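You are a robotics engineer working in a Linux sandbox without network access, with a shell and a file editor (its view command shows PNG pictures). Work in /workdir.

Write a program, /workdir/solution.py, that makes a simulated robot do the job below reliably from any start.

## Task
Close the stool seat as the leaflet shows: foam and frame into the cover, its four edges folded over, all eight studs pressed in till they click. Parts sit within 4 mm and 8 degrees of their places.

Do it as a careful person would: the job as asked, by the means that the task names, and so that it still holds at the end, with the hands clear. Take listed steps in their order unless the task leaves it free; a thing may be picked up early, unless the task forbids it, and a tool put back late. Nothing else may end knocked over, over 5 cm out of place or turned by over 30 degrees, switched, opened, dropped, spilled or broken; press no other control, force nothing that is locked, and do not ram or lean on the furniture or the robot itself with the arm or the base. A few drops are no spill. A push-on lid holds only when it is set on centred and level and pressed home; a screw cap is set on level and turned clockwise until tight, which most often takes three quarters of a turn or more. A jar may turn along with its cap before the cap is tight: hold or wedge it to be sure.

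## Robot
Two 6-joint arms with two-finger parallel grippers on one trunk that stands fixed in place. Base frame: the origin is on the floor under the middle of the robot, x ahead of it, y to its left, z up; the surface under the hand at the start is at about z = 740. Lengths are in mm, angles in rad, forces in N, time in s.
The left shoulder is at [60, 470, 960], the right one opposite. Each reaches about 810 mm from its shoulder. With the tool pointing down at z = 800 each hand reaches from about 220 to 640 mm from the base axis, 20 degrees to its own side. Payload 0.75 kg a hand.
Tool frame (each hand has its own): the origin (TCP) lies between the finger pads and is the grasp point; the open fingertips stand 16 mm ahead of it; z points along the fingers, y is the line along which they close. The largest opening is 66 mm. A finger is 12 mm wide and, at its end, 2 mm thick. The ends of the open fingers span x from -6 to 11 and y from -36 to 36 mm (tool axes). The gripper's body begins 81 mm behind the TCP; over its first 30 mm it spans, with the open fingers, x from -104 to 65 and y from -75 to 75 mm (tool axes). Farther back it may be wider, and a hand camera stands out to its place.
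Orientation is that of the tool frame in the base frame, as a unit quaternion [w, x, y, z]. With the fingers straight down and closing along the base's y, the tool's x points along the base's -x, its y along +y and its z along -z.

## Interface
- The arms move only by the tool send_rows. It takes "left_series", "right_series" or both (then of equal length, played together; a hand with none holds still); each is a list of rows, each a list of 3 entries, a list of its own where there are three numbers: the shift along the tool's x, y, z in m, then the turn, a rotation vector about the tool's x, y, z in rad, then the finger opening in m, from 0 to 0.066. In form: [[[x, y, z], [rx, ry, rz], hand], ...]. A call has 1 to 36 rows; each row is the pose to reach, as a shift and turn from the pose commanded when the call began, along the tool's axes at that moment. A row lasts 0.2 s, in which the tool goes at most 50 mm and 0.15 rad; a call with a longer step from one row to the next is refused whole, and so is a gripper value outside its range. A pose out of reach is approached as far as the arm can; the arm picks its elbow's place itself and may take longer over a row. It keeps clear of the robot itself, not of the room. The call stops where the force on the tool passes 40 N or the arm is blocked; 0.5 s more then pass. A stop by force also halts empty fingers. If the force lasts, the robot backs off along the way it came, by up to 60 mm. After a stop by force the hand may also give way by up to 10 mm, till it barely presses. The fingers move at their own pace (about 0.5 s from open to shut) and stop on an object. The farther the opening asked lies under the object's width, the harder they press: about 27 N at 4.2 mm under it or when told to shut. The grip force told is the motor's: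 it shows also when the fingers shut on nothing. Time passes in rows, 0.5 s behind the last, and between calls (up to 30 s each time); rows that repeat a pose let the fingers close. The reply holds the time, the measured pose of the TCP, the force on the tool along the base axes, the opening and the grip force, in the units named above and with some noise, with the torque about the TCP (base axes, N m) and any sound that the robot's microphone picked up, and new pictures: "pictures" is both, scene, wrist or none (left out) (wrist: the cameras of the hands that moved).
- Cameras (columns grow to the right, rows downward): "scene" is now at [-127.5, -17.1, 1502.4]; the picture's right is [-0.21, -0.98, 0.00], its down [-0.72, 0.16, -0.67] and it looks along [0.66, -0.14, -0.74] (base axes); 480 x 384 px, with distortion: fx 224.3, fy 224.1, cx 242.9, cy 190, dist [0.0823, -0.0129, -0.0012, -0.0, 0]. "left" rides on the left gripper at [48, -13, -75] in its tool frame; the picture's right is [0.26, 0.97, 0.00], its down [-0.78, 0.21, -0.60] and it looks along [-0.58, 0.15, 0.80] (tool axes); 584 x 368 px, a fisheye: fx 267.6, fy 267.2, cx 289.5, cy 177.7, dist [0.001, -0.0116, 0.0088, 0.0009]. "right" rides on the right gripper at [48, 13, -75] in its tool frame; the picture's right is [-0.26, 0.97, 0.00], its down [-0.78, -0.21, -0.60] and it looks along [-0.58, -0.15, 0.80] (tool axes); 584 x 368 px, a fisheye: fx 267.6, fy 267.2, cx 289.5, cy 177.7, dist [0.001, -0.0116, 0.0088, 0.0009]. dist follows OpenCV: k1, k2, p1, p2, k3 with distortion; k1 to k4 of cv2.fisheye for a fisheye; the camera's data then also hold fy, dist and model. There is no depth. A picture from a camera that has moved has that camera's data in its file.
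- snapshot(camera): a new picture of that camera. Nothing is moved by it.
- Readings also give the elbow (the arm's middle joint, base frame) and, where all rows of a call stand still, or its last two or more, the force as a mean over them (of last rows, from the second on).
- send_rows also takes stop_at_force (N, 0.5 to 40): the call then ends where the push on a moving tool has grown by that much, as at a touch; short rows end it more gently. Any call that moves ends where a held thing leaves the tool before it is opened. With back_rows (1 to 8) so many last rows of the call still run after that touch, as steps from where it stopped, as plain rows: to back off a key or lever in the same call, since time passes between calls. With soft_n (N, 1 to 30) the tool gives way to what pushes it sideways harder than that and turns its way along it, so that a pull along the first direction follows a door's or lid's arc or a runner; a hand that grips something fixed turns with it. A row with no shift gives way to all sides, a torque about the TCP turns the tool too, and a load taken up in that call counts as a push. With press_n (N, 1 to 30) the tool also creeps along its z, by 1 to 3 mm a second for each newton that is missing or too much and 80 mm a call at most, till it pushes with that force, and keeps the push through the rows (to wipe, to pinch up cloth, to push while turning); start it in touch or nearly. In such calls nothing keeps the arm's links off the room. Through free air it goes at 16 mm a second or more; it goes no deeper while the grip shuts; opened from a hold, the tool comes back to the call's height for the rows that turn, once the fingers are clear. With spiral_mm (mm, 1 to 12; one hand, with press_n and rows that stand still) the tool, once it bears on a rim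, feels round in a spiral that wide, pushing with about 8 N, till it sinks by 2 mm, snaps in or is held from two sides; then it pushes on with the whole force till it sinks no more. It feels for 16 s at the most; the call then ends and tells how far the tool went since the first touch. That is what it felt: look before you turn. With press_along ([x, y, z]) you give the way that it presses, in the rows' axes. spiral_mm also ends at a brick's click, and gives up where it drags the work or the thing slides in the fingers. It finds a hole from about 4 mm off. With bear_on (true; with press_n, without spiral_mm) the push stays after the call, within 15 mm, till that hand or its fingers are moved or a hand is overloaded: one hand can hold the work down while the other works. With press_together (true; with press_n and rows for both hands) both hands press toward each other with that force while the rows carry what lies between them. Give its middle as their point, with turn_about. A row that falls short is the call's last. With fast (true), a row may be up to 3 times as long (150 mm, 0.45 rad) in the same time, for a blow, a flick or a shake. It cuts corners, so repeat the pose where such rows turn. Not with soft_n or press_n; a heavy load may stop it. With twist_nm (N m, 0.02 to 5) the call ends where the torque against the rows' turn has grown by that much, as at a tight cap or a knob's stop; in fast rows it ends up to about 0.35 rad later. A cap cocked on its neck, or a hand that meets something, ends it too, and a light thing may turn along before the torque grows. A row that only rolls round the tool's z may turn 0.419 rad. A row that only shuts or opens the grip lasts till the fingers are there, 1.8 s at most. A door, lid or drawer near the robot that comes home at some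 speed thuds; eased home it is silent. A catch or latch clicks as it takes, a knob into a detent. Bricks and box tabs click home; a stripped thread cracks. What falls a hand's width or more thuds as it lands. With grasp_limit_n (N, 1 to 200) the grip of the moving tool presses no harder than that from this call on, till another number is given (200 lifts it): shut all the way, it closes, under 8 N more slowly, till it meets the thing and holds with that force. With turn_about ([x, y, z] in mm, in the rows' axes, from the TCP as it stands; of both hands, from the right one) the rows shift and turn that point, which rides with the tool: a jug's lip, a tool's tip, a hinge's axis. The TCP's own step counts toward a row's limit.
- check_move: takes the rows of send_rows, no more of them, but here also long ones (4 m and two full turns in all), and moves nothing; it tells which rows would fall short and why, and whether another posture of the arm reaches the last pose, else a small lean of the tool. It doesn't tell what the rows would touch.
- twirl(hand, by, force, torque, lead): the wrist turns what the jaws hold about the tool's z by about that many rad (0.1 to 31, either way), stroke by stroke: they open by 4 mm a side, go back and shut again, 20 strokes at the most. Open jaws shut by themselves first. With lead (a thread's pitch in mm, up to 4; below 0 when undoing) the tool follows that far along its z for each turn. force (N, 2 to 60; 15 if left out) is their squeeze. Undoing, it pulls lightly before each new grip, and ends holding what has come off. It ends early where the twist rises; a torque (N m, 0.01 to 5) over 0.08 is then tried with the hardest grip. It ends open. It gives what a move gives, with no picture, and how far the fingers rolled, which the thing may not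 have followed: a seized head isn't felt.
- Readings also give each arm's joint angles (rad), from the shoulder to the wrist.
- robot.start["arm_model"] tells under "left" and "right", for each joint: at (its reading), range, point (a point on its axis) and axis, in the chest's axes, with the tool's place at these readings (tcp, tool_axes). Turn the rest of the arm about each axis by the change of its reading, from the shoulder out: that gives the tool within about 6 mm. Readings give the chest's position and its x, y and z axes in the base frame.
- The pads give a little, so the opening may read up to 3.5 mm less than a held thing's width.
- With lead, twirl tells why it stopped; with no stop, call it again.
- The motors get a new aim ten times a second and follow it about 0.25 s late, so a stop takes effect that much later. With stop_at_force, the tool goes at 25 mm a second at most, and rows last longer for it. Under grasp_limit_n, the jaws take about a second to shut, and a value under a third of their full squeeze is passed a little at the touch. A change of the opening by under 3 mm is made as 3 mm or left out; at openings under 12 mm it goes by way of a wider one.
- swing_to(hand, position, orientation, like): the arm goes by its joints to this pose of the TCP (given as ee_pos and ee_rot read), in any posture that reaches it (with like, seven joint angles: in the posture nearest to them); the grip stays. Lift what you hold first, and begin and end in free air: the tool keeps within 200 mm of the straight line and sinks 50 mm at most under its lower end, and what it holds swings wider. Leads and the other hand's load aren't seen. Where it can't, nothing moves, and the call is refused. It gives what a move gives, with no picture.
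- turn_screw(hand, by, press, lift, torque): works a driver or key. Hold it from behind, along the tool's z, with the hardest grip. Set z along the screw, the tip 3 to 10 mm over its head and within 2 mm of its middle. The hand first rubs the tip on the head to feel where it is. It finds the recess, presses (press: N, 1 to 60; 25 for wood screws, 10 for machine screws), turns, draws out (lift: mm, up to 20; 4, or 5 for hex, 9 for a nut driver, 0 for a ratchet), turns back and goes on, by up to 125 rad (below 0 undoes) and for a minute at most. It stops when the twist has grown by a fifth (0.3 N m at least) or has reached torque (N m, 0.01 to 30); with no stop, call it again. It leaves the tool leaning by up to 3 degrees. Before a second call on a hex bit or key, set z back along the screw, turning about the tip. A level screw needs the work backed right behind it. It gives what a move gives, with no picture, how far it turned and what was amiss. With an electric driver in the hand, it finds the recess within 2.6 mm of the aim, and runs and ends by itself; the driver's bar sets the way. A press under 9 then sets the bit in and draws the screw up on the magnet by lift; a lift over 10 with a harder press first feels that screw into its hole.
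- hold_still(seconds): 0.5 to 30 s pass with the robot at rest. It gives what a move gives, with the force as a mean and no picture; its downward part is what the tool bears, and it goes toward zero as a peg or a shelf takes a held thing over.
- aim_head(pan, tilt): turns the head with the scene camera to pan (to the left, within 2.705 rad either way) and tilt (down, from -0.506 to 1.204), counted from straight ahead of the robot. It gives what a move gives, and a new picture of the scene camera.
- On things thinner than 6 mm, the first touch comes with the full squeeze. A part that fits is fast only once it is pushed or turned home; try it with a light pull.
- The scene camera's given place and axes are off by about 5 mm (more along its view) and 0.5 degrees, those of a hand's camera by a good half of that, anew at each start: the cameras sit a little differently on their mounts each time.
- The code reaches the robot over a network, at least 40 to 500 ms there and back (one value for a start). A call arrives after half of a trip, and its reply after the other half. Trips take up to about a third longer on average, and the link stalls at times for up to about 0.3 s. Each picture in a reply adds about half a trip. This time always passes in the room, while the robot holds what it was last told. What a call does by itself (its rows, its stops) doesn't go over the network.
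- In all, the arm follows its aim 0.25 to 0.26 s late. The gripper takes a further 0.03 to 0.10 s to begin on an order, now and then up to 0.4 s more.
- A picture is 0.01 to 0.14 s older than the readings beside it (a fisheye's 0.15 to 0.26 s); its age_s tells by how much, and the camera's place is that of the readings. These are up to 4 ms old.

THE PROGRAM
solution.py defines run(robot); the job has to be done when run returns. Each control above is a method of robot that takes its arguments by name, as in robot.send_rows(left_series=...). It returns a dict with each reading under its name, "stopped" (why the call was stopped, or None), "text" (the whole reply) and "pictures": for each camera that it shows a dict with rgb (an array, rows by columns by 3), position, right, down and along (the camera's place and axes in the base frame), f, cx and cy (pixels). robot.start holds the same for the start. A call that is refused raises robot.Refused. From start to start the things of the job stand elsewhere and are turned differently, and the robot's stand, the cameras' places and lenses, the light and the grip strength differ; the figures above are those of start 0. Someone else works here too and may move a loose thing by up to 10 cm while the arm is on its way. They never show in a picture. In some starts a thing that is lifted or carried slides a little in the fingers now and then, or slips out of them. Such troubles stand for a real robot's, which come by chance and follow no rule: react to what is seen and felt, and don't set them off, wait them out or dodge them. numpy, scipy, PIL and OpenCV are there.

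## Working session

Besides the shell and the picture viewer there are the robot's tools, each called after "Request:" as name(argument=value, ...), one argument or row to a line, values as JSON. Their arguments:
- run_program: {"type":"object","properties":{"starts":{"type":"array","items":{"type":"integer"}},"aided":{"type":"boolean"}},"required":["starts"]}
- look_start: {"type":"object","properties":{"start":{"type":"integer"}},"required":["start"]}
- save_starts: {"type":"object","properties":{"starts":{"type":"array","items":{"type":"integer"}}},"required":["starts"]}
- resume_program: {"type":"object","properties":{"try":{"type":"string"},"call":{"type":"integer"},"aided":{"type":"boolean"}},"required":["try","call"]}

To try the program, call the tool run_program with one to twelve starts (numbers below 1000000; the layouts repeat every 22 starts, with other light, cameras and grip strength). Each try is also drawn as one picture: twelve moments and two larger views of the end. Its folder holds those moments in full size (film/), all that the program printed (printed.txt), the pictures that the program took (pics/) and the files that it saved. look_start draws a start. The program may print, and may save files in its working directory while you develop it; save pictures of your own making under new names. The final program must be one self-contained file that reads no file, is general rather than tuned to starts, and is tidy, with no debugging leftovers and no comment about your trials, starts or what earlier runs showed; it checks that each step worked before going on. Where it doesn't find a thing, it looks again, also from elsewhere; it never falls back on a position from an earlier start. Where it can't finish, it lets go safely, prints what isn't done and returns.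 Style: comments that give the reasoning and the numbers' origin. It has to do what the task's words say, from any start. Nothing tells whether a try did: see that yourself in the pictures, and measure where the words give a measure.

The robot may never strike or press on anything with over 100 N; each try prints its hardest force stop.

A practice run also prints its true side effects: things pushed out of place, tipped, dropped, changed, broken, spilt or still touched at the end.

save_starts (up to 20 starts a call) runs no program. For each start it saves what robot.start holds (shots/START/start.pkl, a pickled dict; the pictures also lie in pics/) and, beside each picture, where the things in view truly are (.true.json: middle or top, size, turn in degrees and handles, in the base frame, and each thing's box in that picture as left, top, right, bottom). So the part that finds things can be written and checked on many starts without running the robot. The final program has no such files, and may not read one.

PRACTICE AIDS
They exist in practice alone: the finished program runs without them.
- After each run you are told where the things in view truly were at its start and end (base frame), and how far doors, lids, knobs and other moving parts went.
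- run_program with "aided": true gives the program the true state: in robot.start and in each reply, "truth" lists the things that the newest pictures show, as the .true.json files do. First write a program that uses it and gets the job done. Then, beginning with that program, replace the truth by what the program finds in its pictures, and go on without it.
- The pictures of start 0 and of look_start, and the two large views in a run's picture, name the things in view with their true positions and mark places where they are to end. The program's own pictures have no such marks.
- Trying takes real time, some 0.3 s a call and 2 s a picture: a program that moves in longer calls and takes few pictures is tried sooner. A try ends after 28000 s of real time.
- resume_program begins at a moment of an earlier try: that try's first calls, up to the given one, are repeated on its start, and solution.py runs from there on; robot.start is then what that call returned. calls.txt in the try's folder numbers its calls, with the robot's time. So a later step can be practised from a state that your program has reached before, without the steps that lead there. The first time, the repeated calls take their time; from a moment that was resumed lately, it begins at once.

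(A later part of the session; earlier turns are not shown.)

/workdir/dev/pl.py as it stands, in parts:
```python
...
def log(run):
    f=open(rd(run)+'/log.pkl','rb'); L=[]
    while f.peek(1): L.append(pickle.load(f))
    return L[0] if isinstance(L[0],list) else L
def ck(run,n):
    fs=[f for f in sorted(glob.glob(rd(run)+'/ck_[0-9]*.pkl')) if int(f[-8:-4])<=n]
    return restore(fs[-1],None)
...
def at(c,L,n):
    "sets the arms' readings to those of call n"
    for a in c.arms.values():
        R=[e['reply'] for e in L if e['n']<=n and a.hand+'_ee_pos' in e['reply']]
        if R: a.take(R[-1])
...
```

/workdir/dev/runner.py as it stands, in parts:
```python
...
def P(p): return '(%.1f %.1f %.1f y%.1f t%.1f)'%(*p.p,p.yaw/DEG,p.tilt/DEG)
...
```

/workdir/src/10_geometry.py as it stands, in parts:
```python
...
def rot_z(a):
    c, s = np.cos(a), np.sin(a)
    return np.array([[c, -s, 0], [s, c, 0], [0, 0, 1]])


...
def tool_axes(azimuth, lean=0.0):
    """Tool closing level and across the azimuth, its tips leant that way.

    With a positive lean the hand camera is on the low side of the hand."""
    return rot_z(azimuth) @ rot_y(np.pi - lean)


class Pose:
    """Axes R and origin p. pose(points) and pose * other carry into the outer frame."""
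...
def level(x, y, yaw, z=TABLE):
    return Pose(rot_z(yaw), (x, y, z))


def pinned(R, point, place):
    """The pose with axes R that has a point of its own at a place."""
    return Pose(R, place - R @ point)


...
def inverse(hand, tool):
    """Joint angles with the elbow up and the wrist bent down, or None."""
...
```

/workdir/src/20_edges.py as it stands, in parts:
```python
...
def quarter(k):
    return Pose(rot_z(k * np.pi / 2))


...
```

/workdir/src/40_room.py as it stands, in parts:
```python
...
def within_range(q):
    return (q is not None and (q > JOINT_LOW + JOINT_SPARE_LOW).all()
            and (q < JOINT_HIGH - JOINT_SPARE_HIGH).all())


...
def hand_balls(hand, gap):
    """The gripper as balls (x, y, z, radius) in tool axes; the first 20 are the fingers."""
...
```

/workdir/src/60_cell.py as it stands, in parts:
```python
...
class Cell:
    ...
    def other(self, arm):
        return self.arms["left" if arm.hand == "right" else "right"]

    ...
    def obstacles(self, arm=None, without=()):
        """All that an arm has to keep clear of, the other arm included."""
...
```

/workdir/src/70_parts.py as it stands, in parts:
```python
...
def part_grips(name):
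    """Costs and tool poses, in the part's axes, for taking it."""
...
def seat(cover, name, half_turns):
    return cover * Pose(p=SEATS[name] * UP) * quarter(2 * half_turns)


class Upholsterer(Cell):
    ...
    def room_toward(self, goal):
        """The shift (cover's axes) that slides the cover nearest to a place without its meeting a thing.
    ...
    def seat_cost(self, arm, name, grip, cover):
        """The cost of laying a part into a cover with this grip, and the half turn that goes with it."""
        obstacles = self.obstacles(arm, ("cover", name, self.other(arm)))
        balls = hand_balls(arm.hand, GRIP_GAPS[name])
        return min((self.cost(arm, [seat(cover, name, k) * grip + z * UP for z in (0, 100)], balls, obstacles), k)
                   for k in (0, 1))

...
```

```bash
cd /workdir; cat dev/tr.sh; cat runs/064_start44/printed.txt | head -50; dev/tr.sh 064_start44 | cut -c1-170 | head -150; cat dev/exp_drop.py; cat dev/runner.py
```

```text
#!/bin/bash
# short view of a trace: tr.sh RUN FROM TO [width]
cat $(ls -d /workdir/runs/$1* | head -1)/trace.txt | awk -v a=${2:-0} -v b=${3:-9999} '$1>=a && $1<=b' | grep -v "checkpoint\|sight -> block\|fit ->\|grip -> .* 66 \|grip -> .* 36 \|known; $" | cut -c1-${4:-170}
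{('foam', 1): 13, ('stud', 8): 48, ('stud', 4): 44, ('stud', 6): 47}
dropped foam 105
putting the foam in: the foam has slipped out of the fingers
putting the foam in: no arm can slide the cover
putting the foam in: no arm can slide the cover
putting the foam in: no arm can slide the cover
putting the foam in: no arm can slide the cover
putting the foam in: no arm can slide the cover
NOT DONE putting the foam in
snaps 0 clicked set()
calls 149 pics 48 real 298 s cpu 26
   0 survey
   6   locate -> cover(383.1 -148.7 740.3 y92.9 t0.0)T(382 -153 764 y-88 t0) foam(388.3 233.8 739.7 y6.7 t0.0)T(388 230 760 y6 t0) frame(401.0 -485.9 740.6 y168.0 t0.0)T(
   6   see_room -> wall -722 leaflet(705.9 -103.4 740.0 y5.8 t0.0) block left(597.4 204.6 740.0 y90.6 t0.0) block right(602.9 -454.5 740.0 y90.4 t0.0)
   7   locate -> cover(383.0 -148.7 740.3 y92.9 t0.0)T(382 -153 764 y-88 t0) foam(388.3 233.8 739.7 y6.7 t0.0)T(388 230 760 y6 t0) frame(400.8 -486.1 740.8 y167.8 t0.0)T(
   7   calibrate right .
  26   locate -> cover(382.0 -148.7 740.3 y92.7 t0.0)T(382 -153 764 y-88 t0) foam(388.4 233.5 739.7 y6.6 t0.0)T(388 230 760 y6 t0) frame(398.9 -483.4 740.0 y167.7 t0.0)T(
  26   calibrate left .
  44   locate -> cover(380.8 -149.3 740.2 y92.7 t0.0)T(382 -153 764 y-88 t0) foam(387.3 232.8 739.7 y6.6 t0.0)T(388 230 760 y6 t0) frame(397.7 -483.8 739.9 y167.7 t0.0)T(
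  45   locate -> cover(380.8 -149.3 740.2 y92.7 t0.0)T(382 -153 764 y-88 t0) foam(387.3 232.8 739.7 y6.6 t0.0)T(388 230 760 y6 t0) frame(397.7 -483.8 739.9 y167.7 t0.0)T(
  45   see_room -> wall -718 leaflet(699.7 -103.2 739.9 y5.4 t0.0) block left(595.3 203.4 740.0 y90.3 t0.0) block right(596.6 -452.5 740.0 y90.0 t0.0)
  45   sweep 8 8
  46     locate -> cover(380.8 -149.3 740.2 y92.7 t0.0)T(382 -153 764 y-88 t0)
  48     note_studs -> 3 known; (692 -382 761 t1 p7) (741 -470 760 t2 p8) (647 -303 760 t1 p5)
  52     note_studs -> 6 known; (716 295 750 t89 p7) (632 198 759 t2 p0) ?(625 100 779 t0 p0)
  56     note_studs -> 6 known; (637 52 760 t0 p10)
  60     note_studs -> 6 known; (744 -466 759 t1 p8) (648 -299 759 t1 p5)
  62     note_studs -> 7 known; (646 -303 760 t1 p5) (624 -244 760 t1 p0)
  65     note_studs -> 7 known; (637 51 757 t3 p10) (632 193 750 t175 p0)
  65 put_in foam
  66   locate -> foam(387.3 232.8 739.7 y6.6 t0.0)T(388 230 760 y6 t0) cover(380.8 -149.3 740.2 y92.7 t0.0)T(382 -153 764 y-88 t0)
  66   draw_cover [406.   0. 740.]
  69     sight -> cover NoneT(382 -153 764 y-88 t0)
  70     sight -> cover n178/205 s0.87 (380.6 -149.2 740.2 y92.7 t0.0)T(382 -153 764 y-88 t0)
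  81     locate -> cover(378.4 -89.0 740.3 y89.9 t0.0)T(380 -92 764 y-90 t0)
  83     sight -> cover NoneT(380 -92 764 y-90 t0)
  84     sight -> cover n205/231 s0.89 (378.2 -88.9 740.2 y89.9 t0.0)T(380 -92 764 y-90 t0)
  91     locate -> cover(406.6 -88.8 740.3 y89.9 t0.0)T(408 -92 764 y-90 t0)
  91   take_part foam
  92     grip -> left 48 48.0 at [325.46 441.49 996.45] F[ 0.8 -0.7 -0.3]
  94     sight -> foam n121/234 s0.99 (385.7 231.5 740.5 y6.4 t0.3)T(388 230 760 y6 t0)
 100     sight -> foam n93/234 s1.00 (385.9 231.2 740.7 y6.5 t0.4)T(388 230 760 y6 t0)
 103     grip -> left 0 26.0 at [384.93 238.11 760.52] F[ 4.4 -2.4  6.4]
 105     !! DROPPED foam [385.14 243.12 762.94] width 0.00 put_in/take_part
 105   TROUBLE in take_part the foam has slipped out of the fingers
 105 recover
 109   locate -> cover(406.6 -88.8 740.3 y89.9 t0.0)T(408 -92 764 y-90 t0) frame(397.6 -483.5 740.0 y167.6 t0.0)T(395 -487 750 y-13 t0)
 109 put_in foam
 109   seek foam
 112   sight -> cover n132/274 s0.99 (407.9 -85.6 738.0 y89.9 t0.3)T(408 -92 764 y-90 t0)
 112   take_part foam
 113     grip -> left 48 47.8 at [ 429.7   332.83 1038.47] F[-6.6  1.7 -3.2]
 115     sight -> foam n120/234 s0.99 (382.7 239.2 740.4 y7.1 t0.4)T(385 238 760 y7 t0)
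 118     sight -> foam n90/234 s0.98 (383.0 239.0 740.7 y7.1 t0.4)T(385 238 760 y7 t0)
 123     grip -> left 0 26.2 at [381.1  246.08 761.06] F[-3.   1.6  6.2]
 125   draw_cover [406.   0. 740.]
 125   TROUBLE in draw_cover no arm can slide the cover
 125 recover
 129   locate -> cover(406.7 -88.9 740.2 y90.0 t0.0)T(408 -92 764 y-90 t0) frame(397.7 -483.5 740.0 y167.6 t0.0)T(395 -487 750 y-13 t0)
 129 put_in foam
 129   draw_cover [406.   0. 740.]
 129   TROUBLE in draw_cover no arm can slide the cover
 129 recover
 132   locate -> cover(406.7 -88.9 740.2 y90.0 t0.0)T(408 -92 764 y-90 t0) frame(397.7 -483.6 740.0 y167.6 t0.0)T(395 -487 750 y-13 t0)
 132 put_in foam
 132   draw_cover [406.   0. 740.]
 132   TROUBLE in draw_cover no arm can slide the cover
 132 recover
 135   locate -> cover(406.7 -88.9 740.2 y90.0 t0.0)T(408 -92 764 y-90 t0) frame(397.7 -483.6 740.0 y167.6 t0.0)T(395 -487 750 y-13 t0)
 135 put_in foam
 135   draw_cover [406.   0. 740.]
 135   TROUBLE in draw_cover no arm can slide the cover
 135 recover
 138   locate -> cover(406.7 -88.9 740.2 y90.0 t0.0)T(408 -92 764 y-90 t0) frame(397.7 -483.5 740.0 y167.6 t0.0)T(395 -487 750 y-13 t0)
 138 put_in foam
 138   draw_cover [406.   0. 740.]
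 138   TROUBLE in draw_cover no arm can slide the cover
 144 grip -> left 48 48.2 at [378.39 247.47 763.72] F[ 0.1 -0.3  0.5]
def experiment(robot):
    c=Job(robot); robot.cell=c
    rng=np.random.default_rng(int(abs(sum(robot.start['left_ee_pos'])+sum(robot.start['right_ee_pos']))*10)+SEED)
    # each entry: thing, which pick of it, after how many rows of carrying
    plan={(str(rng.choice(['foam','frame'])),1):int(rng.integers(12,60))}
    for n in rng.choice(np.arange(1,10),3,replace=False): plan['stud',int(n)]=int(rng.integers(5,62))
    print(plan); picks={}; left={}
    send=robot.__getattr__('send_rows'); carry=Arm.carry
    def carry2(a,name,pose):
        picks[name]=picks.get(name,0)+1; left[a.hand]=plan.get((name,picks[name])); return carry(a,name,pose)
    Arm.carry=carry2
    def send2(**k):
        for h,a in c.arms.items():
            rows=k.get(h+'_series')
            if rows and a.holds and left.get(h) is not None and 'pictures' not in k:
                if left[h]>=len(rows): left[h]-=len(rows); continue
                i=left[h]; left[h]=None; rows=(rows+[rows[-1]]*2)[:i+2][:29]
                g=0.066 if a.holds!='stud' else 0.03
                rows=[[r[0],r[1],g if j>=len(rows)-2 else r[2]] for j,r in enumerate(rows)]
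                rows+=[[rows[-1][0],rows[-1][1],x] for x in (g,g,g,0,0,0)]
                r=dict(send(**{h+'_series':rows})); r['stopped']='the held thing left the tool'
                trace(robot,'!! DROPPED',a.holds,a.pose(TIP),'width',r[h+'_finger_gap'],'/'.join(robot.stack)); print('dropped',a.holds,robot.n)
                return r
        return send(**k)
    robot.send_rows=send2
    try: c.run()
    except Trouble as e:
        c.give_up(); print('NOT DONE',e)
    print('snaps',c.fastened(),'clicked',c.clicked)
SEED=0
# dev wrapper: logs all calls, keeps checkpoints; experiments live in /workdir/dev/exp.py
import sys,os,time,traceback,types,functools; sys.path.insert(0,'/workdir/dev')
import lib
from lib import *
TR=[]   # trace lines
class Rec:
    def __init__(s,robot): s.r=robot; s.start=robot.start; s.Refused=robot.Refused; s.log=open('log.pkl','wb'); s.pics=0; s.n=0; s.stack=[]; s.truth={}; s.studs=[]; s.cell=None; s.note(robot.start)
    def note(s,r):
        T=[t for t in (r.get('truth') or []) if isinstance(t,dict) and 'name' in t]
        for t in T: s.truth[t['name']]=t
        if T: s.studs=[t for t in T if t['name']=='seat stud']
    def __getattr__(s,name):
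        f=getattr(s.r,name)
        def call(**k):
            r=f(**k); s.n+=1; s.note(r)
            pickle.dump(dict(n=s.n,call=name,args=k,reply=r,tag='/'.join(s.stack),aims={h:a.aim.copy() for h,a in s.cell.arms.items()} if s.cell else None),s.log); s.pics+=len(r.get('pictures') or {})
            if r.get('heard') or r.get('stopped'): trace(s,'!! heard',r.get('heard'),'stopped',r.get('stopped'),'/'.join(s.stack))
            return r
        return call
def trace(r,*a):
    TR.append('%4d '%r.n+'  '*len(r.stack)+' '.join(('%.2f'%x if isinstance(x,(float,np.floating)) else str(x)) for x in a))
def checkpoint(cell,name):
    r=cell.robot; cell.robot=None
    for a in cell.arms.values(): a.robot=None
    pickle.dump((cell,r.n),open(f'ck_{name}.pkl','wb')); cell.robot=r
    for a in cell.arms.values(): a.robot=r
    trace(r,'checkpoint',name)
def restore(path,robot):
    cell,n=pickle.load(open(path,'rb')); cell.robot=robot
    if robot is not None: robot.n=n; robot.cell=cell
    for a in cell.arms.values(): a.robot=robot; a.trials=getattr(a,"trials",0); a.pops=getattr(a,"pops",0)
    if not hasattr(cell,"handled"): cell.handled=set()
    for k in "sought","tried":
        if not hasattr(cell,k): setattr(cell,k,[])
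    return cell
def P(p): return '(%.1f %.1f %.1f y%.1f t%.1f)'%(*p.p,p.yaw/DEG,p.tilt/DEG)
LONG={'cover':'sewn seat cover','foam':'cored foam cushion','frame':'webbed stool frame'}
def T(r,name):
    t=r.truth.get(LONG.get(name,name)); return '' if not t else 'T(%g %g %g y%g t%g)'%(*t['centre'],t['yaw'],t['tilt'])
def TS(r,p,d=40): return ' '.join('T(%g %g %g t%g)'%(*t['centre'],t['tilt']) for t in r.studs if np.linalg.norm(np.array(t['centre'][:2])-p[:2])<d)
def F(f): return 'None' if not f else 'n%d/%d s%.2f %s'%(f.count,len(f.seen),f.share,P(f.pose))
def short(x):
    if isinstance(x,Arm): return x.hand
    if isinstance(x,Pose): return P(x)
    if isinstance(x,Stud): return 'stud'+P(x.pose)+' sure=%s pin=%d'%(x.sure,x.pin)
    if isinstance(x,(str,int,float,np.integer)): return str(x)
    if isinstance(x,np.ndarray) and x.size<4: return str(x)
    if isinstance(x,Picture): return 'pic:'+x.name
    if isinstance(x,(tuple,list)) and len(x)<4: return '['+', '.join(short(y) for y in x)+']'
    return '.'
def hook(cls,name,after=None,enter=True,ck=None):
    f=getattr(cls,name)
    @functools.wraps(f)
    def g(self,*a,**k):
        r=self.robot
        if not isinstance(r,Rec): return f(self,*a,**k)
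        if ck: checkpoint(self,'%04d'%r.n)
        if enter: trace(r,name,*map(short,a))
        r.stack.append(name)
        try: out=f(self,*a,**k)
        except Trouble as e:
            r.stack.pop(); trace(r,'TROUBLE in',name,e) if not getattr(e,'told',0) else 0; e.told=1; raise
        except BaseException: r.stack.pop(); raise
        r.stack.pop()
        if after and after(self,r,out,*a): trace(r,name,'->',after(self,r,out,*a))
        return out
    setattr(cls,name,g)
def hooks():
    for n in 'put_in fold set_stud press_stud survey'.split(): hook(Job,n,ck=True)
    for n in 'smooth draw_cover make_room clamp take_part watch sweep calibrate seek study take_stud lay_down recover'.split(): hook(Job,n)
    hook(Job,'locate',lambda c,r,o,*a:' '.join(n+P(c.things[n])+T(r,n) for n in a),False)
    hook(Job,'sight',lambda c,r,o,pic,n,*a:n+' '+F(o)+T(r,n)+'',False)
    hook(Job,'fit',lambda c,r,o,pic,n,*a:n+' held '+pic.name+' '+F(o)+str(o.x[6:] if o else '') if c.holder(n) else None,False)
    hook(Job,'see_load',lambda c,r,o,arm,*a:F(o)+T(r,arm.holds)+' rel'+P(~c.things['cover']*c.pose(arm.holds))+' F%s'%arm.force,False)
    hook(Job,'see_room',lambda c,r,o,*a:'wall %.0f '%c.wall+' '.join(n+P(p) for n,p in c.things.items() if 'block' in n or 'leaf' in n),False)
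    hook(Job,'note_studs',lambda c,r,o,*a:'%d known; '%len(c.studs)+' '.join('%s(%.0f %.0f %.0f t%.0f p%d)'%('' if s.sure else '?',*s.pose.p,s.pose.tilt/DEG,s.pin) for s in o),False)
    hook(Job,'see_stud',lambda c,r,o,*a:short(o)+TS(r,o.pose.p,18),False)
    hook(Job,'see_held',lambda c,r,o,arm:'held%s lean %.1f %s world%s tip%s'%(arm.held.p,setting_lean(arm.held)/DEG,o[1],P(arm.pose*arm.held),(arm.pose*arm.held)(PIN_TIP))+TS(r,arm.pose.p,25),False)
    hook(Job,'see_eyelet',lambda c,r,o,*a:str(o),False)
    hook(Job,'see_seated',lambda c,r,o,*a:P(o)+TS(r,o.p,18),False)
    hook(Job,'inspect',lambda c,r,o,*a:str(c.folded)+' seat'+P(c.frame_seat)+T(r,'frame')+T(r,'foam')+str([(n[:5],t['now']) for n,t in r.truth.items() if 'edge' in n]),False)
    hook(Job,'lower',lambda c,r,o,arm,h:str(o)+' '+' '.join('%.1f@%.1f/%.1f'%(np.hypot(*d[:2]),d[2],d[3]) for d in c.dbg)+' Fz'+str(np.array(c.dbg)[:,4].round().astype(int)),False)
    hook(Job,'plan_setting',lambda c,r,o,*a:short(o),False)
    hook(Arm,'grip',lambda a,r,o,g:'%s %s %.1f at %s F%s'%(a.hand,g,o,a.pose(TIP),a.force),False)
    hook(Arm,'push',lambda a,r,o,g:'%s at %s F%s'%(a.hand,a.pose(TIP),a.force),False)
def run(robot):
    r=Rec(robot); ns=dict(globals()); t=time.time(); hooks()
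    try:
        exec(compile(open('/workdir/dev/exp.py').read(),'exp.py','exec'),ns); ns['experiment'](r)
    except Trouble as e: print("GAVE UP",e)
    except Exception: traceback.print_exc(limit=-4,file=sys.stdout)
    r.log.close(); open('trace.txt','w').write('\n'.join(TR)+'\n')
    print('calls',r.n,'pics',r.pics,'real %.0f s'%(time.time()-t),'cpu %.0f'%time.process_time())
```

```bash
cd /workdir; ls runs/064_start44 runs/064_start44/film; cat dev/pl.py; cat dev/ms.py; cat dev/ed.py
```

```text
runs/064_start44:
calls.txt
ck_0000.pkl
ck_0065.pkl
ck_0109.pkl
ck_0129.pkl
ck_0132.pkl
ck_0135.pkl
ck_0138.pkl
film
film.png
log.pkl
pics
printed.txt
solution.py
trace.txt

runs/064_start44/film:
00_0s.png
01_10s.png
02_33s.png
03_65s.png
04_88s.png
05_111s.png
06_137s.png
07_176s.png
08_210s.png
09_267s.png
10_310s.png
11_343s.png
import sys; sys.path.insert(0,'/workdir/dev')
from runner import *
def rd(run): return sorted(glob.glob(f'/workdir/runs/{run}*'),key=len)[0]
def log(run):
    f=open(rd(run)+'/log.pkl','rb'); L=[]
    while f.peek(1): L.append(pickle.load(f))
    return L[0] if isinstance(L[0],list) else L
def ck(run,n):
    fs=[f for f in sorted(glob.glob(rd(run)+'/ck_[0-9]*.pkl')) if int(f[-8:-4])<=n]
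    return restore(fs[-1],None)
def pics(L,c):
    if isinstance(L,str): L=log(L)
    out={}
    for e in L:
        for h,d in (e['reply'].get('pictures') or {}).items():
            p=Picture(h,d)
            if h!='scene':
                if h+'_finger_gap' not in e['reply']: continue
                p.q=read_joints(e['reply'],h); p.gap=e['reply'][h+'_finger_gap']
            p.n=e['n']; p.truth=e['reply'].get('truth'); p.tag=e.get('tag'); p.reply=e['reply']
            if c is not None:
                c.map.correct(p)
                if h!='scene': c.arms[h].mask(p,4)
            out[p.n]=p
    return out
def at(c,L,n):
    "sets the arms' readings to those of call n"
    for a in c.arms.values():
        R=[e['reply'] for e in L if e['n']<=n and a.hand+'_ee_pos' in e['reply']]
        if R: a.take(R[-1])
def sheet(run,ns,out='/workdir/view/a.png',cols=3,k=1):
    ps=pics(run,None); ims=[]
    for n in ns:
        im=zoom(ps[n].rgb,k); cv2.putText(im,str(n),(3,14),0,.5,(255,255,0)); ims.append(im)
    save(out,tile(ims,cols))
def draw(pic,fit,k=2):
    im=zoom(pic.rgb,k); uv=pic.pixels(fit.points)
    dots(im,uv[fit.good],k,(0,255,0)); dots(im,uv[fit.seen&~fit.good],k,(255,0,0)); return im
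if __name__=='__main__':
    sheet(sys.argv[1],[int(n) for n in sys.argv[4:]],cols=int(sys.argv[2]),k=float(sys.argv[3]))
# multi-run sheet: ms.py cols zoom RUN:n,n,n ...
from pl import *
ims=[]
for a in sys.argv[3:]:
    run,ns=a.split(':'); ps=pics(run,None)
    for n in ns.split(','):
        im=zoom(ps[int(n)].rgb,float(sys.argv[2])); cv2.putText(im,run[-3:]+' '+n,(3,14),0,.5,(255,255,0)); ims.append(im)
save('/workdir/view/a.png',tile(ims,int(sys.argv[1])))
def ed(f,*pairs):
    import glob
    p=glob.glob('/workdir/src/%s*'%f)[0]; s=open(p).read()
    for a,b in zip(pairs[::2],pairs[1::2]):
        assert s.count(a)==1,(f,s.count(a),a[:80]); s=s.replace(a,b)
    open(p,'w').write(s)
def edf(f,name,new):
    "replaces a whole def"
    import glob,re
    p=glob.glob('/workdir/src/%s*'%f)[0]; L=open(p).read().split('\n')
    i=[k for k,l in enumerate(L) if re.match(r'\s*def %s\('%name,l)]; assert len(i)==1,(name,i); i=i[0]
    ind=len(L[i])-len(L[i].lstrip()); j=i+1
    while j<len(L) and (not L[j].strip() or len(L[j])-len(L[j].lstrip())>ind): j+=1
    while not L[j-1].strip(): j-=1
    if not new.strip(): 
        while j<len(L) and not L[j].strip() and j<len(L)-2: j+=1
        L[i:j]=[]
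    else: L[i:j]=new.strip('\n').split('\n')
    open(p,'w').write('\n'.join(L))
```

```bash
cd /workdir; cat > dev/t14.py <<'E'
from pl import *
c=ck('064_start44',129); L=log('064_start44'); at(c,L,129)
arm=c.arms['left']; print(P(c.things['cover']),P(c.things['foam']),P(arm.held),P(~arm.held))
cover=c.things['cover']
for k in (0,1):
    for z in (0,100):
        t=seat(cover,'foam',k)*~arm.held+z*UP; q=inverse('left',t); print(k,z,q,within_range(q) if q is not None else None)
print('room',c.room_toward(FAR))
print(c.seat_cost(arm,'foam',~arm.held,cover), c.seat_cost(arm,'foam',~arm.held,Pose(cover.R,FAR)))
for cost,g in part_grips('foam'): print(cost,c.seat_cost(arm,'foam',g,cover),c.seat_cost(arm,'foam',g,Pose(cover.R,FAR)))
x,y,_=c.room_toward(FAR)
height,*sides=HANDLES[0]
k = 1 + 2 * (y < 0) if abs(x) < 15 or y * cover.R[0, 1] < -20 else 2 * (x < 0)
(inner, gap), way = sides[k % 2], abs((x, y)[k % 2]); print(k,way)
side=cover*quarter(k)
for a in c.arms.values():
    ob,balls=c.obstacles(a,(c.other(a),)),hand_balls(a.hand,gap)[20:]
    for lean, roll in itertools.product(range(-10, 36, 5), (0, np.pi)):
        out = inner - 5 - 13 * np.tan(max(20 - lean, 0) * DEG)
        hook = pinned(tool_axes(0, lean * DEG) @ rot_z(roll), TIP, [out, 0, height])
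        tools = [side * (hook + shift) for shift in ([-12, 0, 60], [-12, 0, 0], [way, 0, 0])]
        print(a.hand,lean,round(roll),[round(c.cost(a,[t],balls,ob),2) for t in tools],[bool(within_range(inverse(a.hand,t))) for t in tools])
E
cd dev; python3 t14.py
```

```text
(406.7 -88.9 740.2 y90.0 t0.0) (383.0 239.0 740.7 y7.1 t0.4) (17.4 -1.1 32.2 y-90.2 t157.8) (-1.2 3.9 36.3 y-90.2 t157.8)
0 0 None None
0 100 None None
1 0 None None
1 100 None None
room [88.9   0.75  0.  ]
(inf, 0) (np.float64(0.29869294044518746), 1)
0.2304 (inf, 0) (np.float64(0.557501266871314), 1)
0.0576 (inf, 0) (np.float64(0.3587781563792036), 1)
0.0 (inf, 0) (np.float64(0.2929320425277988), 1)
0.0576 (inf, 0) (np.float64(0.3453605953311821), 1)
0.2304 (inf, 0) (np.float64(0.4125270848410729), 1)
0.5184 (inf, 0) (np.float64(0.493130616315293), 1)
0.2304 (inf, 0) (np.float64(0.557501266871314), 0)
0.0576 (inf, 0) (np.float64(0.3587781563792036), 0)
0.0 (inf, 0) (np.float64(0.2929320425277988), 0)
0.0576 (inf, 0) (np.float64(0.3453605953311821), 0)
0.2304 (inf, 0) (np.float64(0.4125270848410729), 0)
0.5184 (inf, 0) (np.float64(0.493130616315293), 0)
0 88.90196019663409
right -10 0 [inf, inf, inf] [False, False, False]
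right -10 3 [inf, inf, inf] [False, False, False]
right -5 0 [inf, inf, inf] [False, False, False]
right -5 3 [inf, inf, inf] [False, False, False]
right 0 0 [inf, inf, inf] [False, False, False]
right 0 3 [inf, inf, inf] [False, False, False]
right 5 0 [inf, np.float64(1.2), inf] [False, True, False]
right 5 3 [np.float64(1.85), np.float64(1.48), inf] [True, True, False]
right 10 0 [np.float64(0.71), np.float64(0.52), inf] [True, True, False]
right 10 3 [np.float64(1.1), np.float64(0.95), inf] [True, True, False]
right 15 0 [np.float64(0.3), np.float64(0.24), inf] [True, True, False]
right 15 3 [np.float64(0.76), np.float64(0.7), inf] [True, True, False]
right 20 0 [np.float64(0.13), np.float64(0.14), inf] [True, True, False]
right 20 3 [np.float64(0.6), np.float64(0.59), inf] [True, True, False]
right 25 0 [np.float64(0.11), np.float64(0.14), inf] [True, True, False]
right 25 3 [np.float64(0.54), np.float64(0.54), inf] [True, True, False]
right 30 0 [np.float64(0.14), np.float64(0.24), inf] [True, True, False]
right 30 3 [np.float64(0.5), np.float64(0.57), inf] [True, True, False]
right 35 0 [np.float64(0.21), np.float64(0.44), inf] [True, True, False]
right 35 3 [np.float64(0.5), np.float64(0.68), inf] [True, True, True]
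left -10 0 [np.float64(0.6), np.float64(0.63), np.float64(0.53)] [True, True, True]
left -10 3 [np.float64(0.08), np.float64(0.13), np.float64(0.16)] [True, True, True]
left -5 0 [np.float64(0.63), np.float64(0.65), np.float64(0.58)] [True, True, True]
left -5 3 [np.float64(0.12), np.float64(0.12), np.float64(0.15)] [True, True, True]
left 0 0 [np.float64(0.77), np.float64(0.73), np.float64(0.62)] [True, True, True]
left 0 3 [np.float64(0.28), np.float64(0.21), np.float64(0.14)] [True, True, True]
left 5 0 [np.float64(1.07), np.float64(0.94), np.float64(0.66)] [True, True, True]
left 5 3 [np.float64(0.65), np.float64(0.47), np.float64(0.15)] [True, True, True]
left 10 0 [np.float64(1.7), np.float64(1.4), np.float64(0.7)] [True, True, True]
left 10 3 [np.float64(1.5), np.float64(1.06), np.float64(0.17)] [True, True, True]
left 15 0 [inf, inf, np.float64(0.75)] [False, False, True]
left 15 3 [inf, inf, np.float64(0.21)] [False, False, True]
left 20 0 [inf, inf, np.float64(0.81)] [False, False, True]
left 20 3 [inf, inf, np.float64(0.29)] [False, False, True]
left 25 0 [inf, inf, np.float64(0.93)] [False, False, True]
left 25 3 [inf, inf, np.float64(0.54)] [False, False, True]
left 30 0 [inf, inf, np.float64(1.36)] [False, False, True]
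left 30 3 [inf, inf, inf] [False, False, True]
left 35 0 [inf, inf, inf] [False, False, True]
left 35 3 [inf, inf, inf] [False, False, True]
```

View /workdir/runs/064_start44/film/07_176s.png

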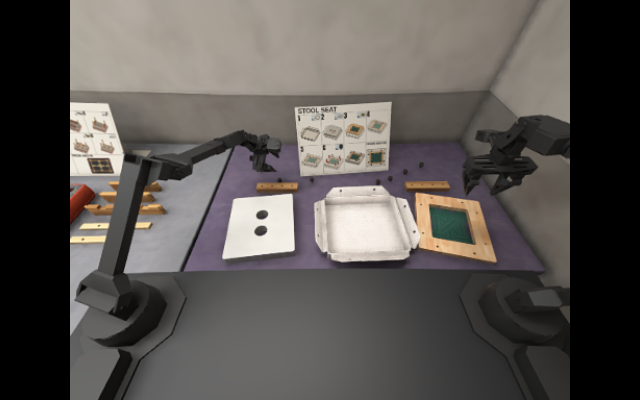

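```bash
cd /workdir; cat > dev/t14.py <<'E'
from pl import *
c=ck('064_start44',129); L=log('064_start44'); at(c,L,129)
arm=c.arms['left']
cover=c.things['cover']
for y in range(-90,1,10):
    cv=level(406,y,90*DEG)
    print(y,'foam',c.seat_cost(arm,'foam',~arm.held,cv)[0],'frame',sorted(round(c.seat_cost(arm,'frame',g,cv)[0],1) for _,g in part_grips('frame'))[::3])
a=c.arms['right']
for h in (0,1,2):
  height,*sides=HANDLES[h]; inner,gap=sides[0]
  side=cover
  ob,balls=c.obstacles(a,(c.other(a),)),hand_balls(a.hand,gap)[20:]
  for lean, roll in itertools.product(range(10, 51, 5), (0, np.pi)):
        out = inner - 5 - 13 * np.tan(max(20 - lean, 0) * DEG)
        hook = pinned(tool_axes(0, lean * DEG) @ rot_z(roll), TIP, [out, 0, height])
        ok=[w for w in range(0,140,5) if c.cost(a,[side * (hook + shift) for shift in ([-12, 0, 60], [-12, 0, 0], [w, 0, 0])],balls,ob)<np.inf]
        print(h,lean,round(roll),max(ok,default=None),end=' | ')
  print()
E
cd dev; python3 t14.py; cd ..; dev/tr.sh 058_start0 60 130 | cut -c1-150 | head -40
```

```text
-90 foam inf frame [np.float64(0.2), np.float64(0.5), np.float64(0.9), np.float64(1.1), inf, inf, inf, inf]
-80 foam inf frame [np.float64(0.2), np.float64(0.3), np.float64(0.6), np.float64(0.9), inf, inf, inf, inf]
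-70 foam inf frame [np.float64(0.2), np.float64(0.2), np.float64(0.5), np.float64(0.7), inf, inf, inf, inf]
-60 foam inf frame [np.float64(0.1), np.float64(0.2), np.float64(0.5), np.float64(0.6), np.float64(1.9), inf, inf, inf]
-50 foam 1.4083833114085538 frame [np.float64(0.1), np.float64(0.2), np.float64(0.5), np.float64(0.6), np.float64(1.1), np.float64(1.4), np.float64(1.7), inf]
-40 foam 0.9136860685266857 frame [np.float64(0.1), np.float64(0.1), np.float64(0.5), np.float64(0.6), np.float64(0.8), np.float64(0.8), np.float64(1.3), inf]
-30 foam 0.6236092216931577 frame [np.float64(0.1), np.float64(0.1), np.float64(0.5), np.float64(0.5), np.float64(0.6), np.float64(0.7), np.float64(1.1), inf]
-20 foam 0.44505891478585036 frame [np.float64(0.1), np.float64(0.1), np.float64(0.3), np.float64(0.3), np.float64(0.6), np.float64(0.7), np.float64(0.9), inf]
-10 foam 0.3394140966369408 frame [np.float64(0.1), np.float64(0.1), np.float64(0.2), np.float64(0.2), np.float64(0.6), np.float64(0.7), np.float64(0.8), inf]
0 foam 0.2987717973994551 frame [np.float64(0.1), np.float64(0.1), np.float64(0.2), np.float64(0.2), np.float64(0.6), np.float64(0.7), np.float64(0.8), np.float64(2.0)]
0 10 0 10 | 0 10 3 15 | 0 15 0 25 | 0 15 3 30 | 0 20 0 40 | 0 20 3 45 | 0 25 0 55 | 0 25 3 60 | 0 30 0 70 | 0 30 3 75 | 0 35 0 85 | 0 35 3 80 | 0 40 0 80 | 0 40 3 80 | 0 45 0 80 | 0 45 3 80 | 0 50 0 80 | 0 50 3 80 | 
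1 10 0 90 | 1 10 3 95 | 1 15 0 105 | 1 15 3 110 | 1 20 0 120 | 1 20 3 125 | 1 25 0 135 | 1 25 3 135 | 1 30 0 135 | 1 30 3 135 | 1 35 0 135 | 1 35 3 135 | 1 40 0 135 | 1 40 3 None | 1 45 0 135 | 1 45 3 None | 1 50 0 135 | 1 50 3 None | 
2 10 0 65 | 2 10 3 70 | 2 15 0 85 | 2 15 3 90 | 2 20 0 100 | 2 20 3 105 | 2 25 0 115 | 2 25 3 120 | 2 30 0 135 | 2 30 3 135 | 2 35 0 135 | 2 35 3 135 | 2 40 0 135 | 2 40 3 135 | 2 45 0 135 | 2 45 3 135 | 2 50 0 135 | 2 50 3 135 | 
  62     note_studs -> 8 known; (623 190 768 t2 p0)
  62 put_in foam
  63   locate -> foam(387.5 233.0 739.9 y6.5 t0.0)T(388 230 760 y6 t0) cover(380.8 -149.6 740.1 y92.8 t0.0)T(382 -153 764 y-88 t0)
  63   draw_cover [406.   0. 740.]
  66     sight -> cover NoneT(382 -153 764 y-88 t0)
  67     sight -> cover n182/205 s0.89 (380.8 -149.6 740.1 y92.8 t0.0)T(382 -153 764 y-88 t0)
  74     locate -> cover(379.1 -90.0 740.2 y90.2 t0.0)T(380 -93 764 y-90 t0)
  76     sight -> cover NoneT(380 -93 764 y-90 t0)
  77     sight -> cover n212/233 s0.91 (379.1 -90.0 740.2 y90.2 t0.0)T(380 -93 764 y-90 t0)
  84     locate -> cover(406.0 -89.6 740.2 y90.2 t0.0)T(408 -93 764 y-90 t0)
  84   take_part foam
  85     grip -> left 48 48.0 at [324.62 441.5  997.14] F[ 0.7  0.7 -0.9]
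  87     sight -> foam n123/234 s0.99 (386.1 231.1 740.6 y6.4 t0.3)T(388 230 760 y6 t0)
  89     sight -> foam n93/234 s0.99 (386.1 231.0 740.6 y6.4 t0.3)T(388 230 760 y6 t0)
  92     grip -> left 0 25.9 at [385.68 237.64 760.61] F[ 5.1 -5.8  9.1]
  94   draw_cover [406.   0. 740.]
  97     sight -> cover NoneT(408 -93 764 y-90 t0)
  98     sight -> cover n181/203 s0.89 (406.0 -89.5 740.1 y90.1 t0.0)T(408 -93 764 y-90 t0)
 105     locate -> cover(406.3 -52.8 740.2 y89.6 t0.0)T(408 -56 764 y-91 t0)
 106   watch right foam
 108     sight -> cover n120/167 s0.98 (406.8 -52.8 739.3 y89.8 t0.1)T(408 -56 764 y-91 t0)
 108   see_load -> n68/71 s0.96 (403.9 -48.7 838.7 y-90.1 t0.9)T(405 -53 859 y-91 t1) rel(4.0 2.8 99.4 y-179.9 t1.0) F[-8.9 18.7 -1.2]
 117     sight -> cover n153/200 s0.99 (406.5 -52.3 739.1 y89.8 t0.1)T(408 -56 764 y-91 t0)
 117   see_load -> n67/73 s0.92 (406.8 -52.9 817.3 y-90.3 t0.4)T(408 -57 837 y-91 t1) rel(-0.7 -0.3 78.2 y179.9 t0.3) F[-8.4 15.4  0.1]
 119     sight -> cover n161/208 s0.99 (406.5 -52.6 739.0 y89.8 t0.2)T(408 -56 764 y-91 t0)
 119   see_load -> n62/72 s0.86 (406.8 -53.0 795.9 y-90.4 t0.3)T(409 -56 815 y-91 t0) rel(-0.6 -0.3 56.9 y179.8 t0.1) F[-1.6  1.6  1.2]
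 121     sight -> cover n174/220 s1.00 (406.9 -52.7 738.9 y89.7 t0.3)T(408 -56 764 y-91 t0)
 121   see_load -> n55/66 s0.83 (406.8 -52.9 745.4 y-90.4 t0.1)T(409 -56 764 y-91 t0) rel(-0.2 0.1 6.5 y179.9 t0.4) F[ 1.2 -4.9  5.1]
 123   grip -> left 48 47.7 at [415.84 -54.32 764.44] F[ 0.6 -3.8  3. ]
 125 put_in frame
 126   locate -> frame(397.3 -483.8 740.2 y167.7 t0.0)T(395 -487 750 y-13 t0) cover(406.4 -53.0 740.3 y89.7 t0.0)T(408 -56 764 y-91 t0)
 126   take_part frame
 128     sight -> frame n169/334 s1.00 (397.5 -483.5 740.1 y167.5 t0.3)T(395 -487 750 y-13 t0)
 130     sight -> frame n137/334 s0.99 (397.6 -483.2 739.9 y167.6 t0.4)T(395 -487 750 y-13 t0)
```

```bash
cd /workdir; for r in runs/06[134]_* runs/058_*; do grep -h "see_load\|put_in\|TROUBLE in put_in" $r/trace.txt | awk '/put_in frame/{f=1} f&&/see_load/{l=$0} /TROUBLE/{if(f)print "   TR " l} END{print l}' | sed -e 's/.*)T(/T(/' | tr '\n' ' '; echo $r; done | cut -c1-220; dev/tr.sh 064_start48 100 260 | grep -n "TROUBLE\|DROP\|see_load\|seek\|put_in" | cut -c1-190
```

```text
T(408 -2 795 y-90 t0) rel(1.3 -0.7 45.4 y-179.9 t0.3) F[ 1.1 -1.2  3.7] runs/061_start13
T(403 -14 794 y-85 t0) rel(-0.4 -0.7 45.2 y0.1 t0.3) F[0.4 0.  5. ] runs/061_start14
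T(416 -14 794 y-90 t0) rel(-0.5 -1.5 45.0 y0.1 t0.3) F[-1.8 -1.2  4.8] runs/061_start18
T(401 -11 791 y-88 t0) rel(0.0 -0.6 42.3 y-0.0 t0.4) F[ 0.4  1.8 -0.5] runs/061_start23
T(405 -1 794 y-95 t0) rel(0.5 -0.5 45.5 y0.1 t0.5) F[2.4 1.6 3.8] runs/061_start24
T(410 -54 793 y-84 t0) rel(-0.9 0.0 43.2 y179.8 t0.3) F[1.8 1.6 4.2] runs/061_start26
T(411 11 793 y89 t0) rel(0.3 0.3 44.6 y0.2 t0.1) F[0.5 2.6 0.2] runs/061_start29
T(403 -18 794 y90 t0) rel(0.5 -0.7 44.6 y0.1 t0.2) F[1.  1.6 3.8] runs/061_start31
T(405 5 794 y90 t0) rel(0.4 0.4 45.0 y179.9 t0.2) F[0.9 1.4 2.1] runs/061_start32
T(409 7 794 y91 t0) rel(-0.8 0.3 44.9 y179.8 t0.2) F[-5.8 -8.3  0.1] runs/061_start39
T(411 0 795 y89 t0) rel(0.7 -0.9 45.8 y0.1 t0.3) F[0.9 3.5 1.5] runs/061_start41
T(409 -43 794 y-89 t0) rel(-0.7 0.4 44.4 y0.0 t0.2) F[2.1 2.  3.3] runs/061_start5
 runs/063_start41
 runs/064_start44
T(397 -10 844 y-88 t1) rel(1.0 6.3 95.6 y0.1 t1.3) F[ -8.6 -16.1  -6.4] T(397 -10 844 y-88 t1) rel(1.0 6.3 95.6 y0.1 t1.3) F[ -8.6 -16.1  -6.4] runs/064_start45
T(399 -1 847 y-95 t2) rel(-2.4 6.5 98.7 y0.1 t2.0) F[ -9.6 -11.8  -6.4] T(399 -1 847 y-95 t2) rel(-2.4 6.5 98.7 y0.1 t2.0) F[ -9.6 -11.8  -6.4] runs/064_start46
   TR  T(408 -58 793 y80 t1) rel(1.0 -0.5 45.7 y0.0 t0.5) F[-4.1 -6.   4.1] runs/064_start47
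   TR  T(410 -52 795 y-84 t1) rel(0.7 0.7 47.0 y-0.1 t0.2) F[-0.5 -0.3  4.1] T(410 -53 794 y-84 t1) rel(0.0 0.5 46.7 y-0.2 t0.3) F[1.  0.2 3.3] runs/064_start48
T(410 -43 794 y-88 t0) rel(-0.8 -1.0 43.9 y0.1 t0.1) F[3.2 2.  3.8] runs/064_start49
T(418 -67 793 y-91 t0) rel(-0.5 0.1 43.8 y0.1 t0.4) F[-0.7 -1.   4.3] runs/064_start50
T(342 19 794 y-90 t0) rel(0.6 -1.1 46.3 y-179.8 t0.6) F[1.9 2.8 2. ] runs/064_start51
T(409 -9 845 y90 t1) rel(-1.5 2.2 95.9 y-179.7 t1.0) F[ -9.  -16.9  -5.8] T(409 -9 845 y90 t1) rel(-1.5 2.2 95.9 y-179.7 t1.0) F[ -9.  -16.9  -5.8] runs/064_start52
   TR  T(399 -16 791 y90 t0) rel(0.3 0.8 42.9 y179.9 t1.0) F[0.2 0.9 2.1] runs/064_start53
T(409 -54 795 y90 t1) rel(2.0 -0.6 46.7 y-179.8 t0.6) F[-1.9 -1.5  5.9] runs/058_start0
T(401 -12 792 y-88 t0) rel(-0.5 0.0 42.9 y-0.3 t0.2) F[-0.3  1.8  9.2] runs/058_start1
T(407 -3 794 y89 t0) rel(-0.4 0.0 45.0 y-0.3 t0.2) F[-3.7 -3.6  2.1] runs/058_start11
   TR  135   TROUBLE in see_load the cover is not where it was T(408 -25 795 y-81 t0) rel(-0.4 -0.4 45.9 y179.8 t0.2) F[-0.8 -1.2  3. ] runs/058_start12
T(365 -4 793 y-90 t0) rel(-0.4 -0.5 45.0 y180.0 t0.4) F[-8.5 -9.   3.1] runs/058_start13
T(407 -12 794 y-91 t0) rel(-0.3 0.9 44.3 y179.9 t0.2) F[-1.7 -0.3  1.6] runs/058_start15
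T(417 -33 796 y90 t1) rel(1.9 -1.3 46.8 y0.1 t0.5) F[-0.7  1.4  4.4] runs/058_start16
 runs/058_start18
T(408 -59 792 y80 t0) rel(-0.1 -0.2 42.6 y179.8 t0.1) F[2.  1.8 5.8] runs/058_start3
T(410 -44 794 y-88 t0) rel(-1.4 0.1 44.2 y0.3 t0.3) F[-3.  -0.8  2.8] runs/058_start5
T(406 -66 791 y-91 t0) rel(-0.4 -0.5 42.4 y0.0 t0.2) F[ 3.3  0.7 -0.8] runs/058_start6
T(413 -20 793 y90 t0) rel(0.4 -0.0 44.9 y179.8 t0.2) F[ 0.4 -0.3  3.1] runs/058_start8
2: 106 put_in frame
8: 113   TROUBLE in take_part the frame is not where it was
11: 118 put_in frame
17: 130   !! heard None stopped stopped in row 22 (right hand): the held thing left the tool; the commanded pose is now the measured one put_in
18: 130 TROUBLE in put_in the frame has slipped out of the fingers
21: 135 put_in frame
22: 135   seek frame
23: 155   TROUBLE in seek the frame is not to be seen
26: 159 put_in frame
27: 159   seek frame
28: 178   TROUBLE in seek the frame is not to be seen
31: 182 put_in frame
32: 182   seek frame
42: 201   see_load -> n263/300 s0.99 (403.2 -57.0 836.0 y95.6 t1.5)T(405 -57 845 y-84 t1) rel(-2.1 6.2 97.7 y-0.5 t0.7) F[ 1.3  2.7 -0.4]
44: 205   see_load -> n228/297 s0.87 (410.0 -52.9 819.2 y96.4 t0.8)T(412 -52 828 y-83 t1) rel(1.4 -1.1 80.3 y0.5 t0.4) F[ 1.6  1.2 -9.1]
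46: 212   see_load -> n246/293 s0.95 (407.9 -53.8 795.1 y95.5 t1.2)T(411 -53 804 y-84 t1) rel(-0.2 0.5 56.1 y-0.3 t0.3) F[  0.    0.  -11.8]
48: 214   see_load -> n253/294 s0.97 (408.1 -52.4 786.2 y95.6 t0.9)T(410 -52 795 y-84 t1) rel(0.7 0.7 47.0 y-0.1 t0.2) F[-0.5 -0.3  4.1]
49: 214 TROUBLE in put_in the frame has not gone right into the cover
52: 220 put_in frame
55: 223   see_load -> n248/293 s0.96 (406.3 -59.3 830.1 y95.5 t3.1)T(409 -58 839 y-84 t3) rel(-4.9 3.4 91.7 y-0.5 t3.1) F[ -6.4 -11.7  -4.8]
57: 235   see_load -> n219/294 s0.86 (407.2 -55.2 815.9 y96.5 t0.6)T(410 -54 825 y-83 t1) rel(-1.2 1.6 77.5 y0.6 t0.7) F[ 3.5  4.4 -1.9]
59: 241   see_load -> n247/292 s0.97 (408.6 -52.5 795.4 y95.6 t1.3)T(411 -52 805 y-84 t1) rel(0.7 -0.3 57.2 y-0.3 t0.3) F[  0.   -1.3 -10.6]
61: 243   see_load -> n236/292 s0.93 (407.9 -53.0 784.6 y95.7 t0.6)T(410 -53 794 y-84 t1) rel(0.0 0.5 46.7 y-0.2 t0.3) F[1.  0.2 3.3]
```

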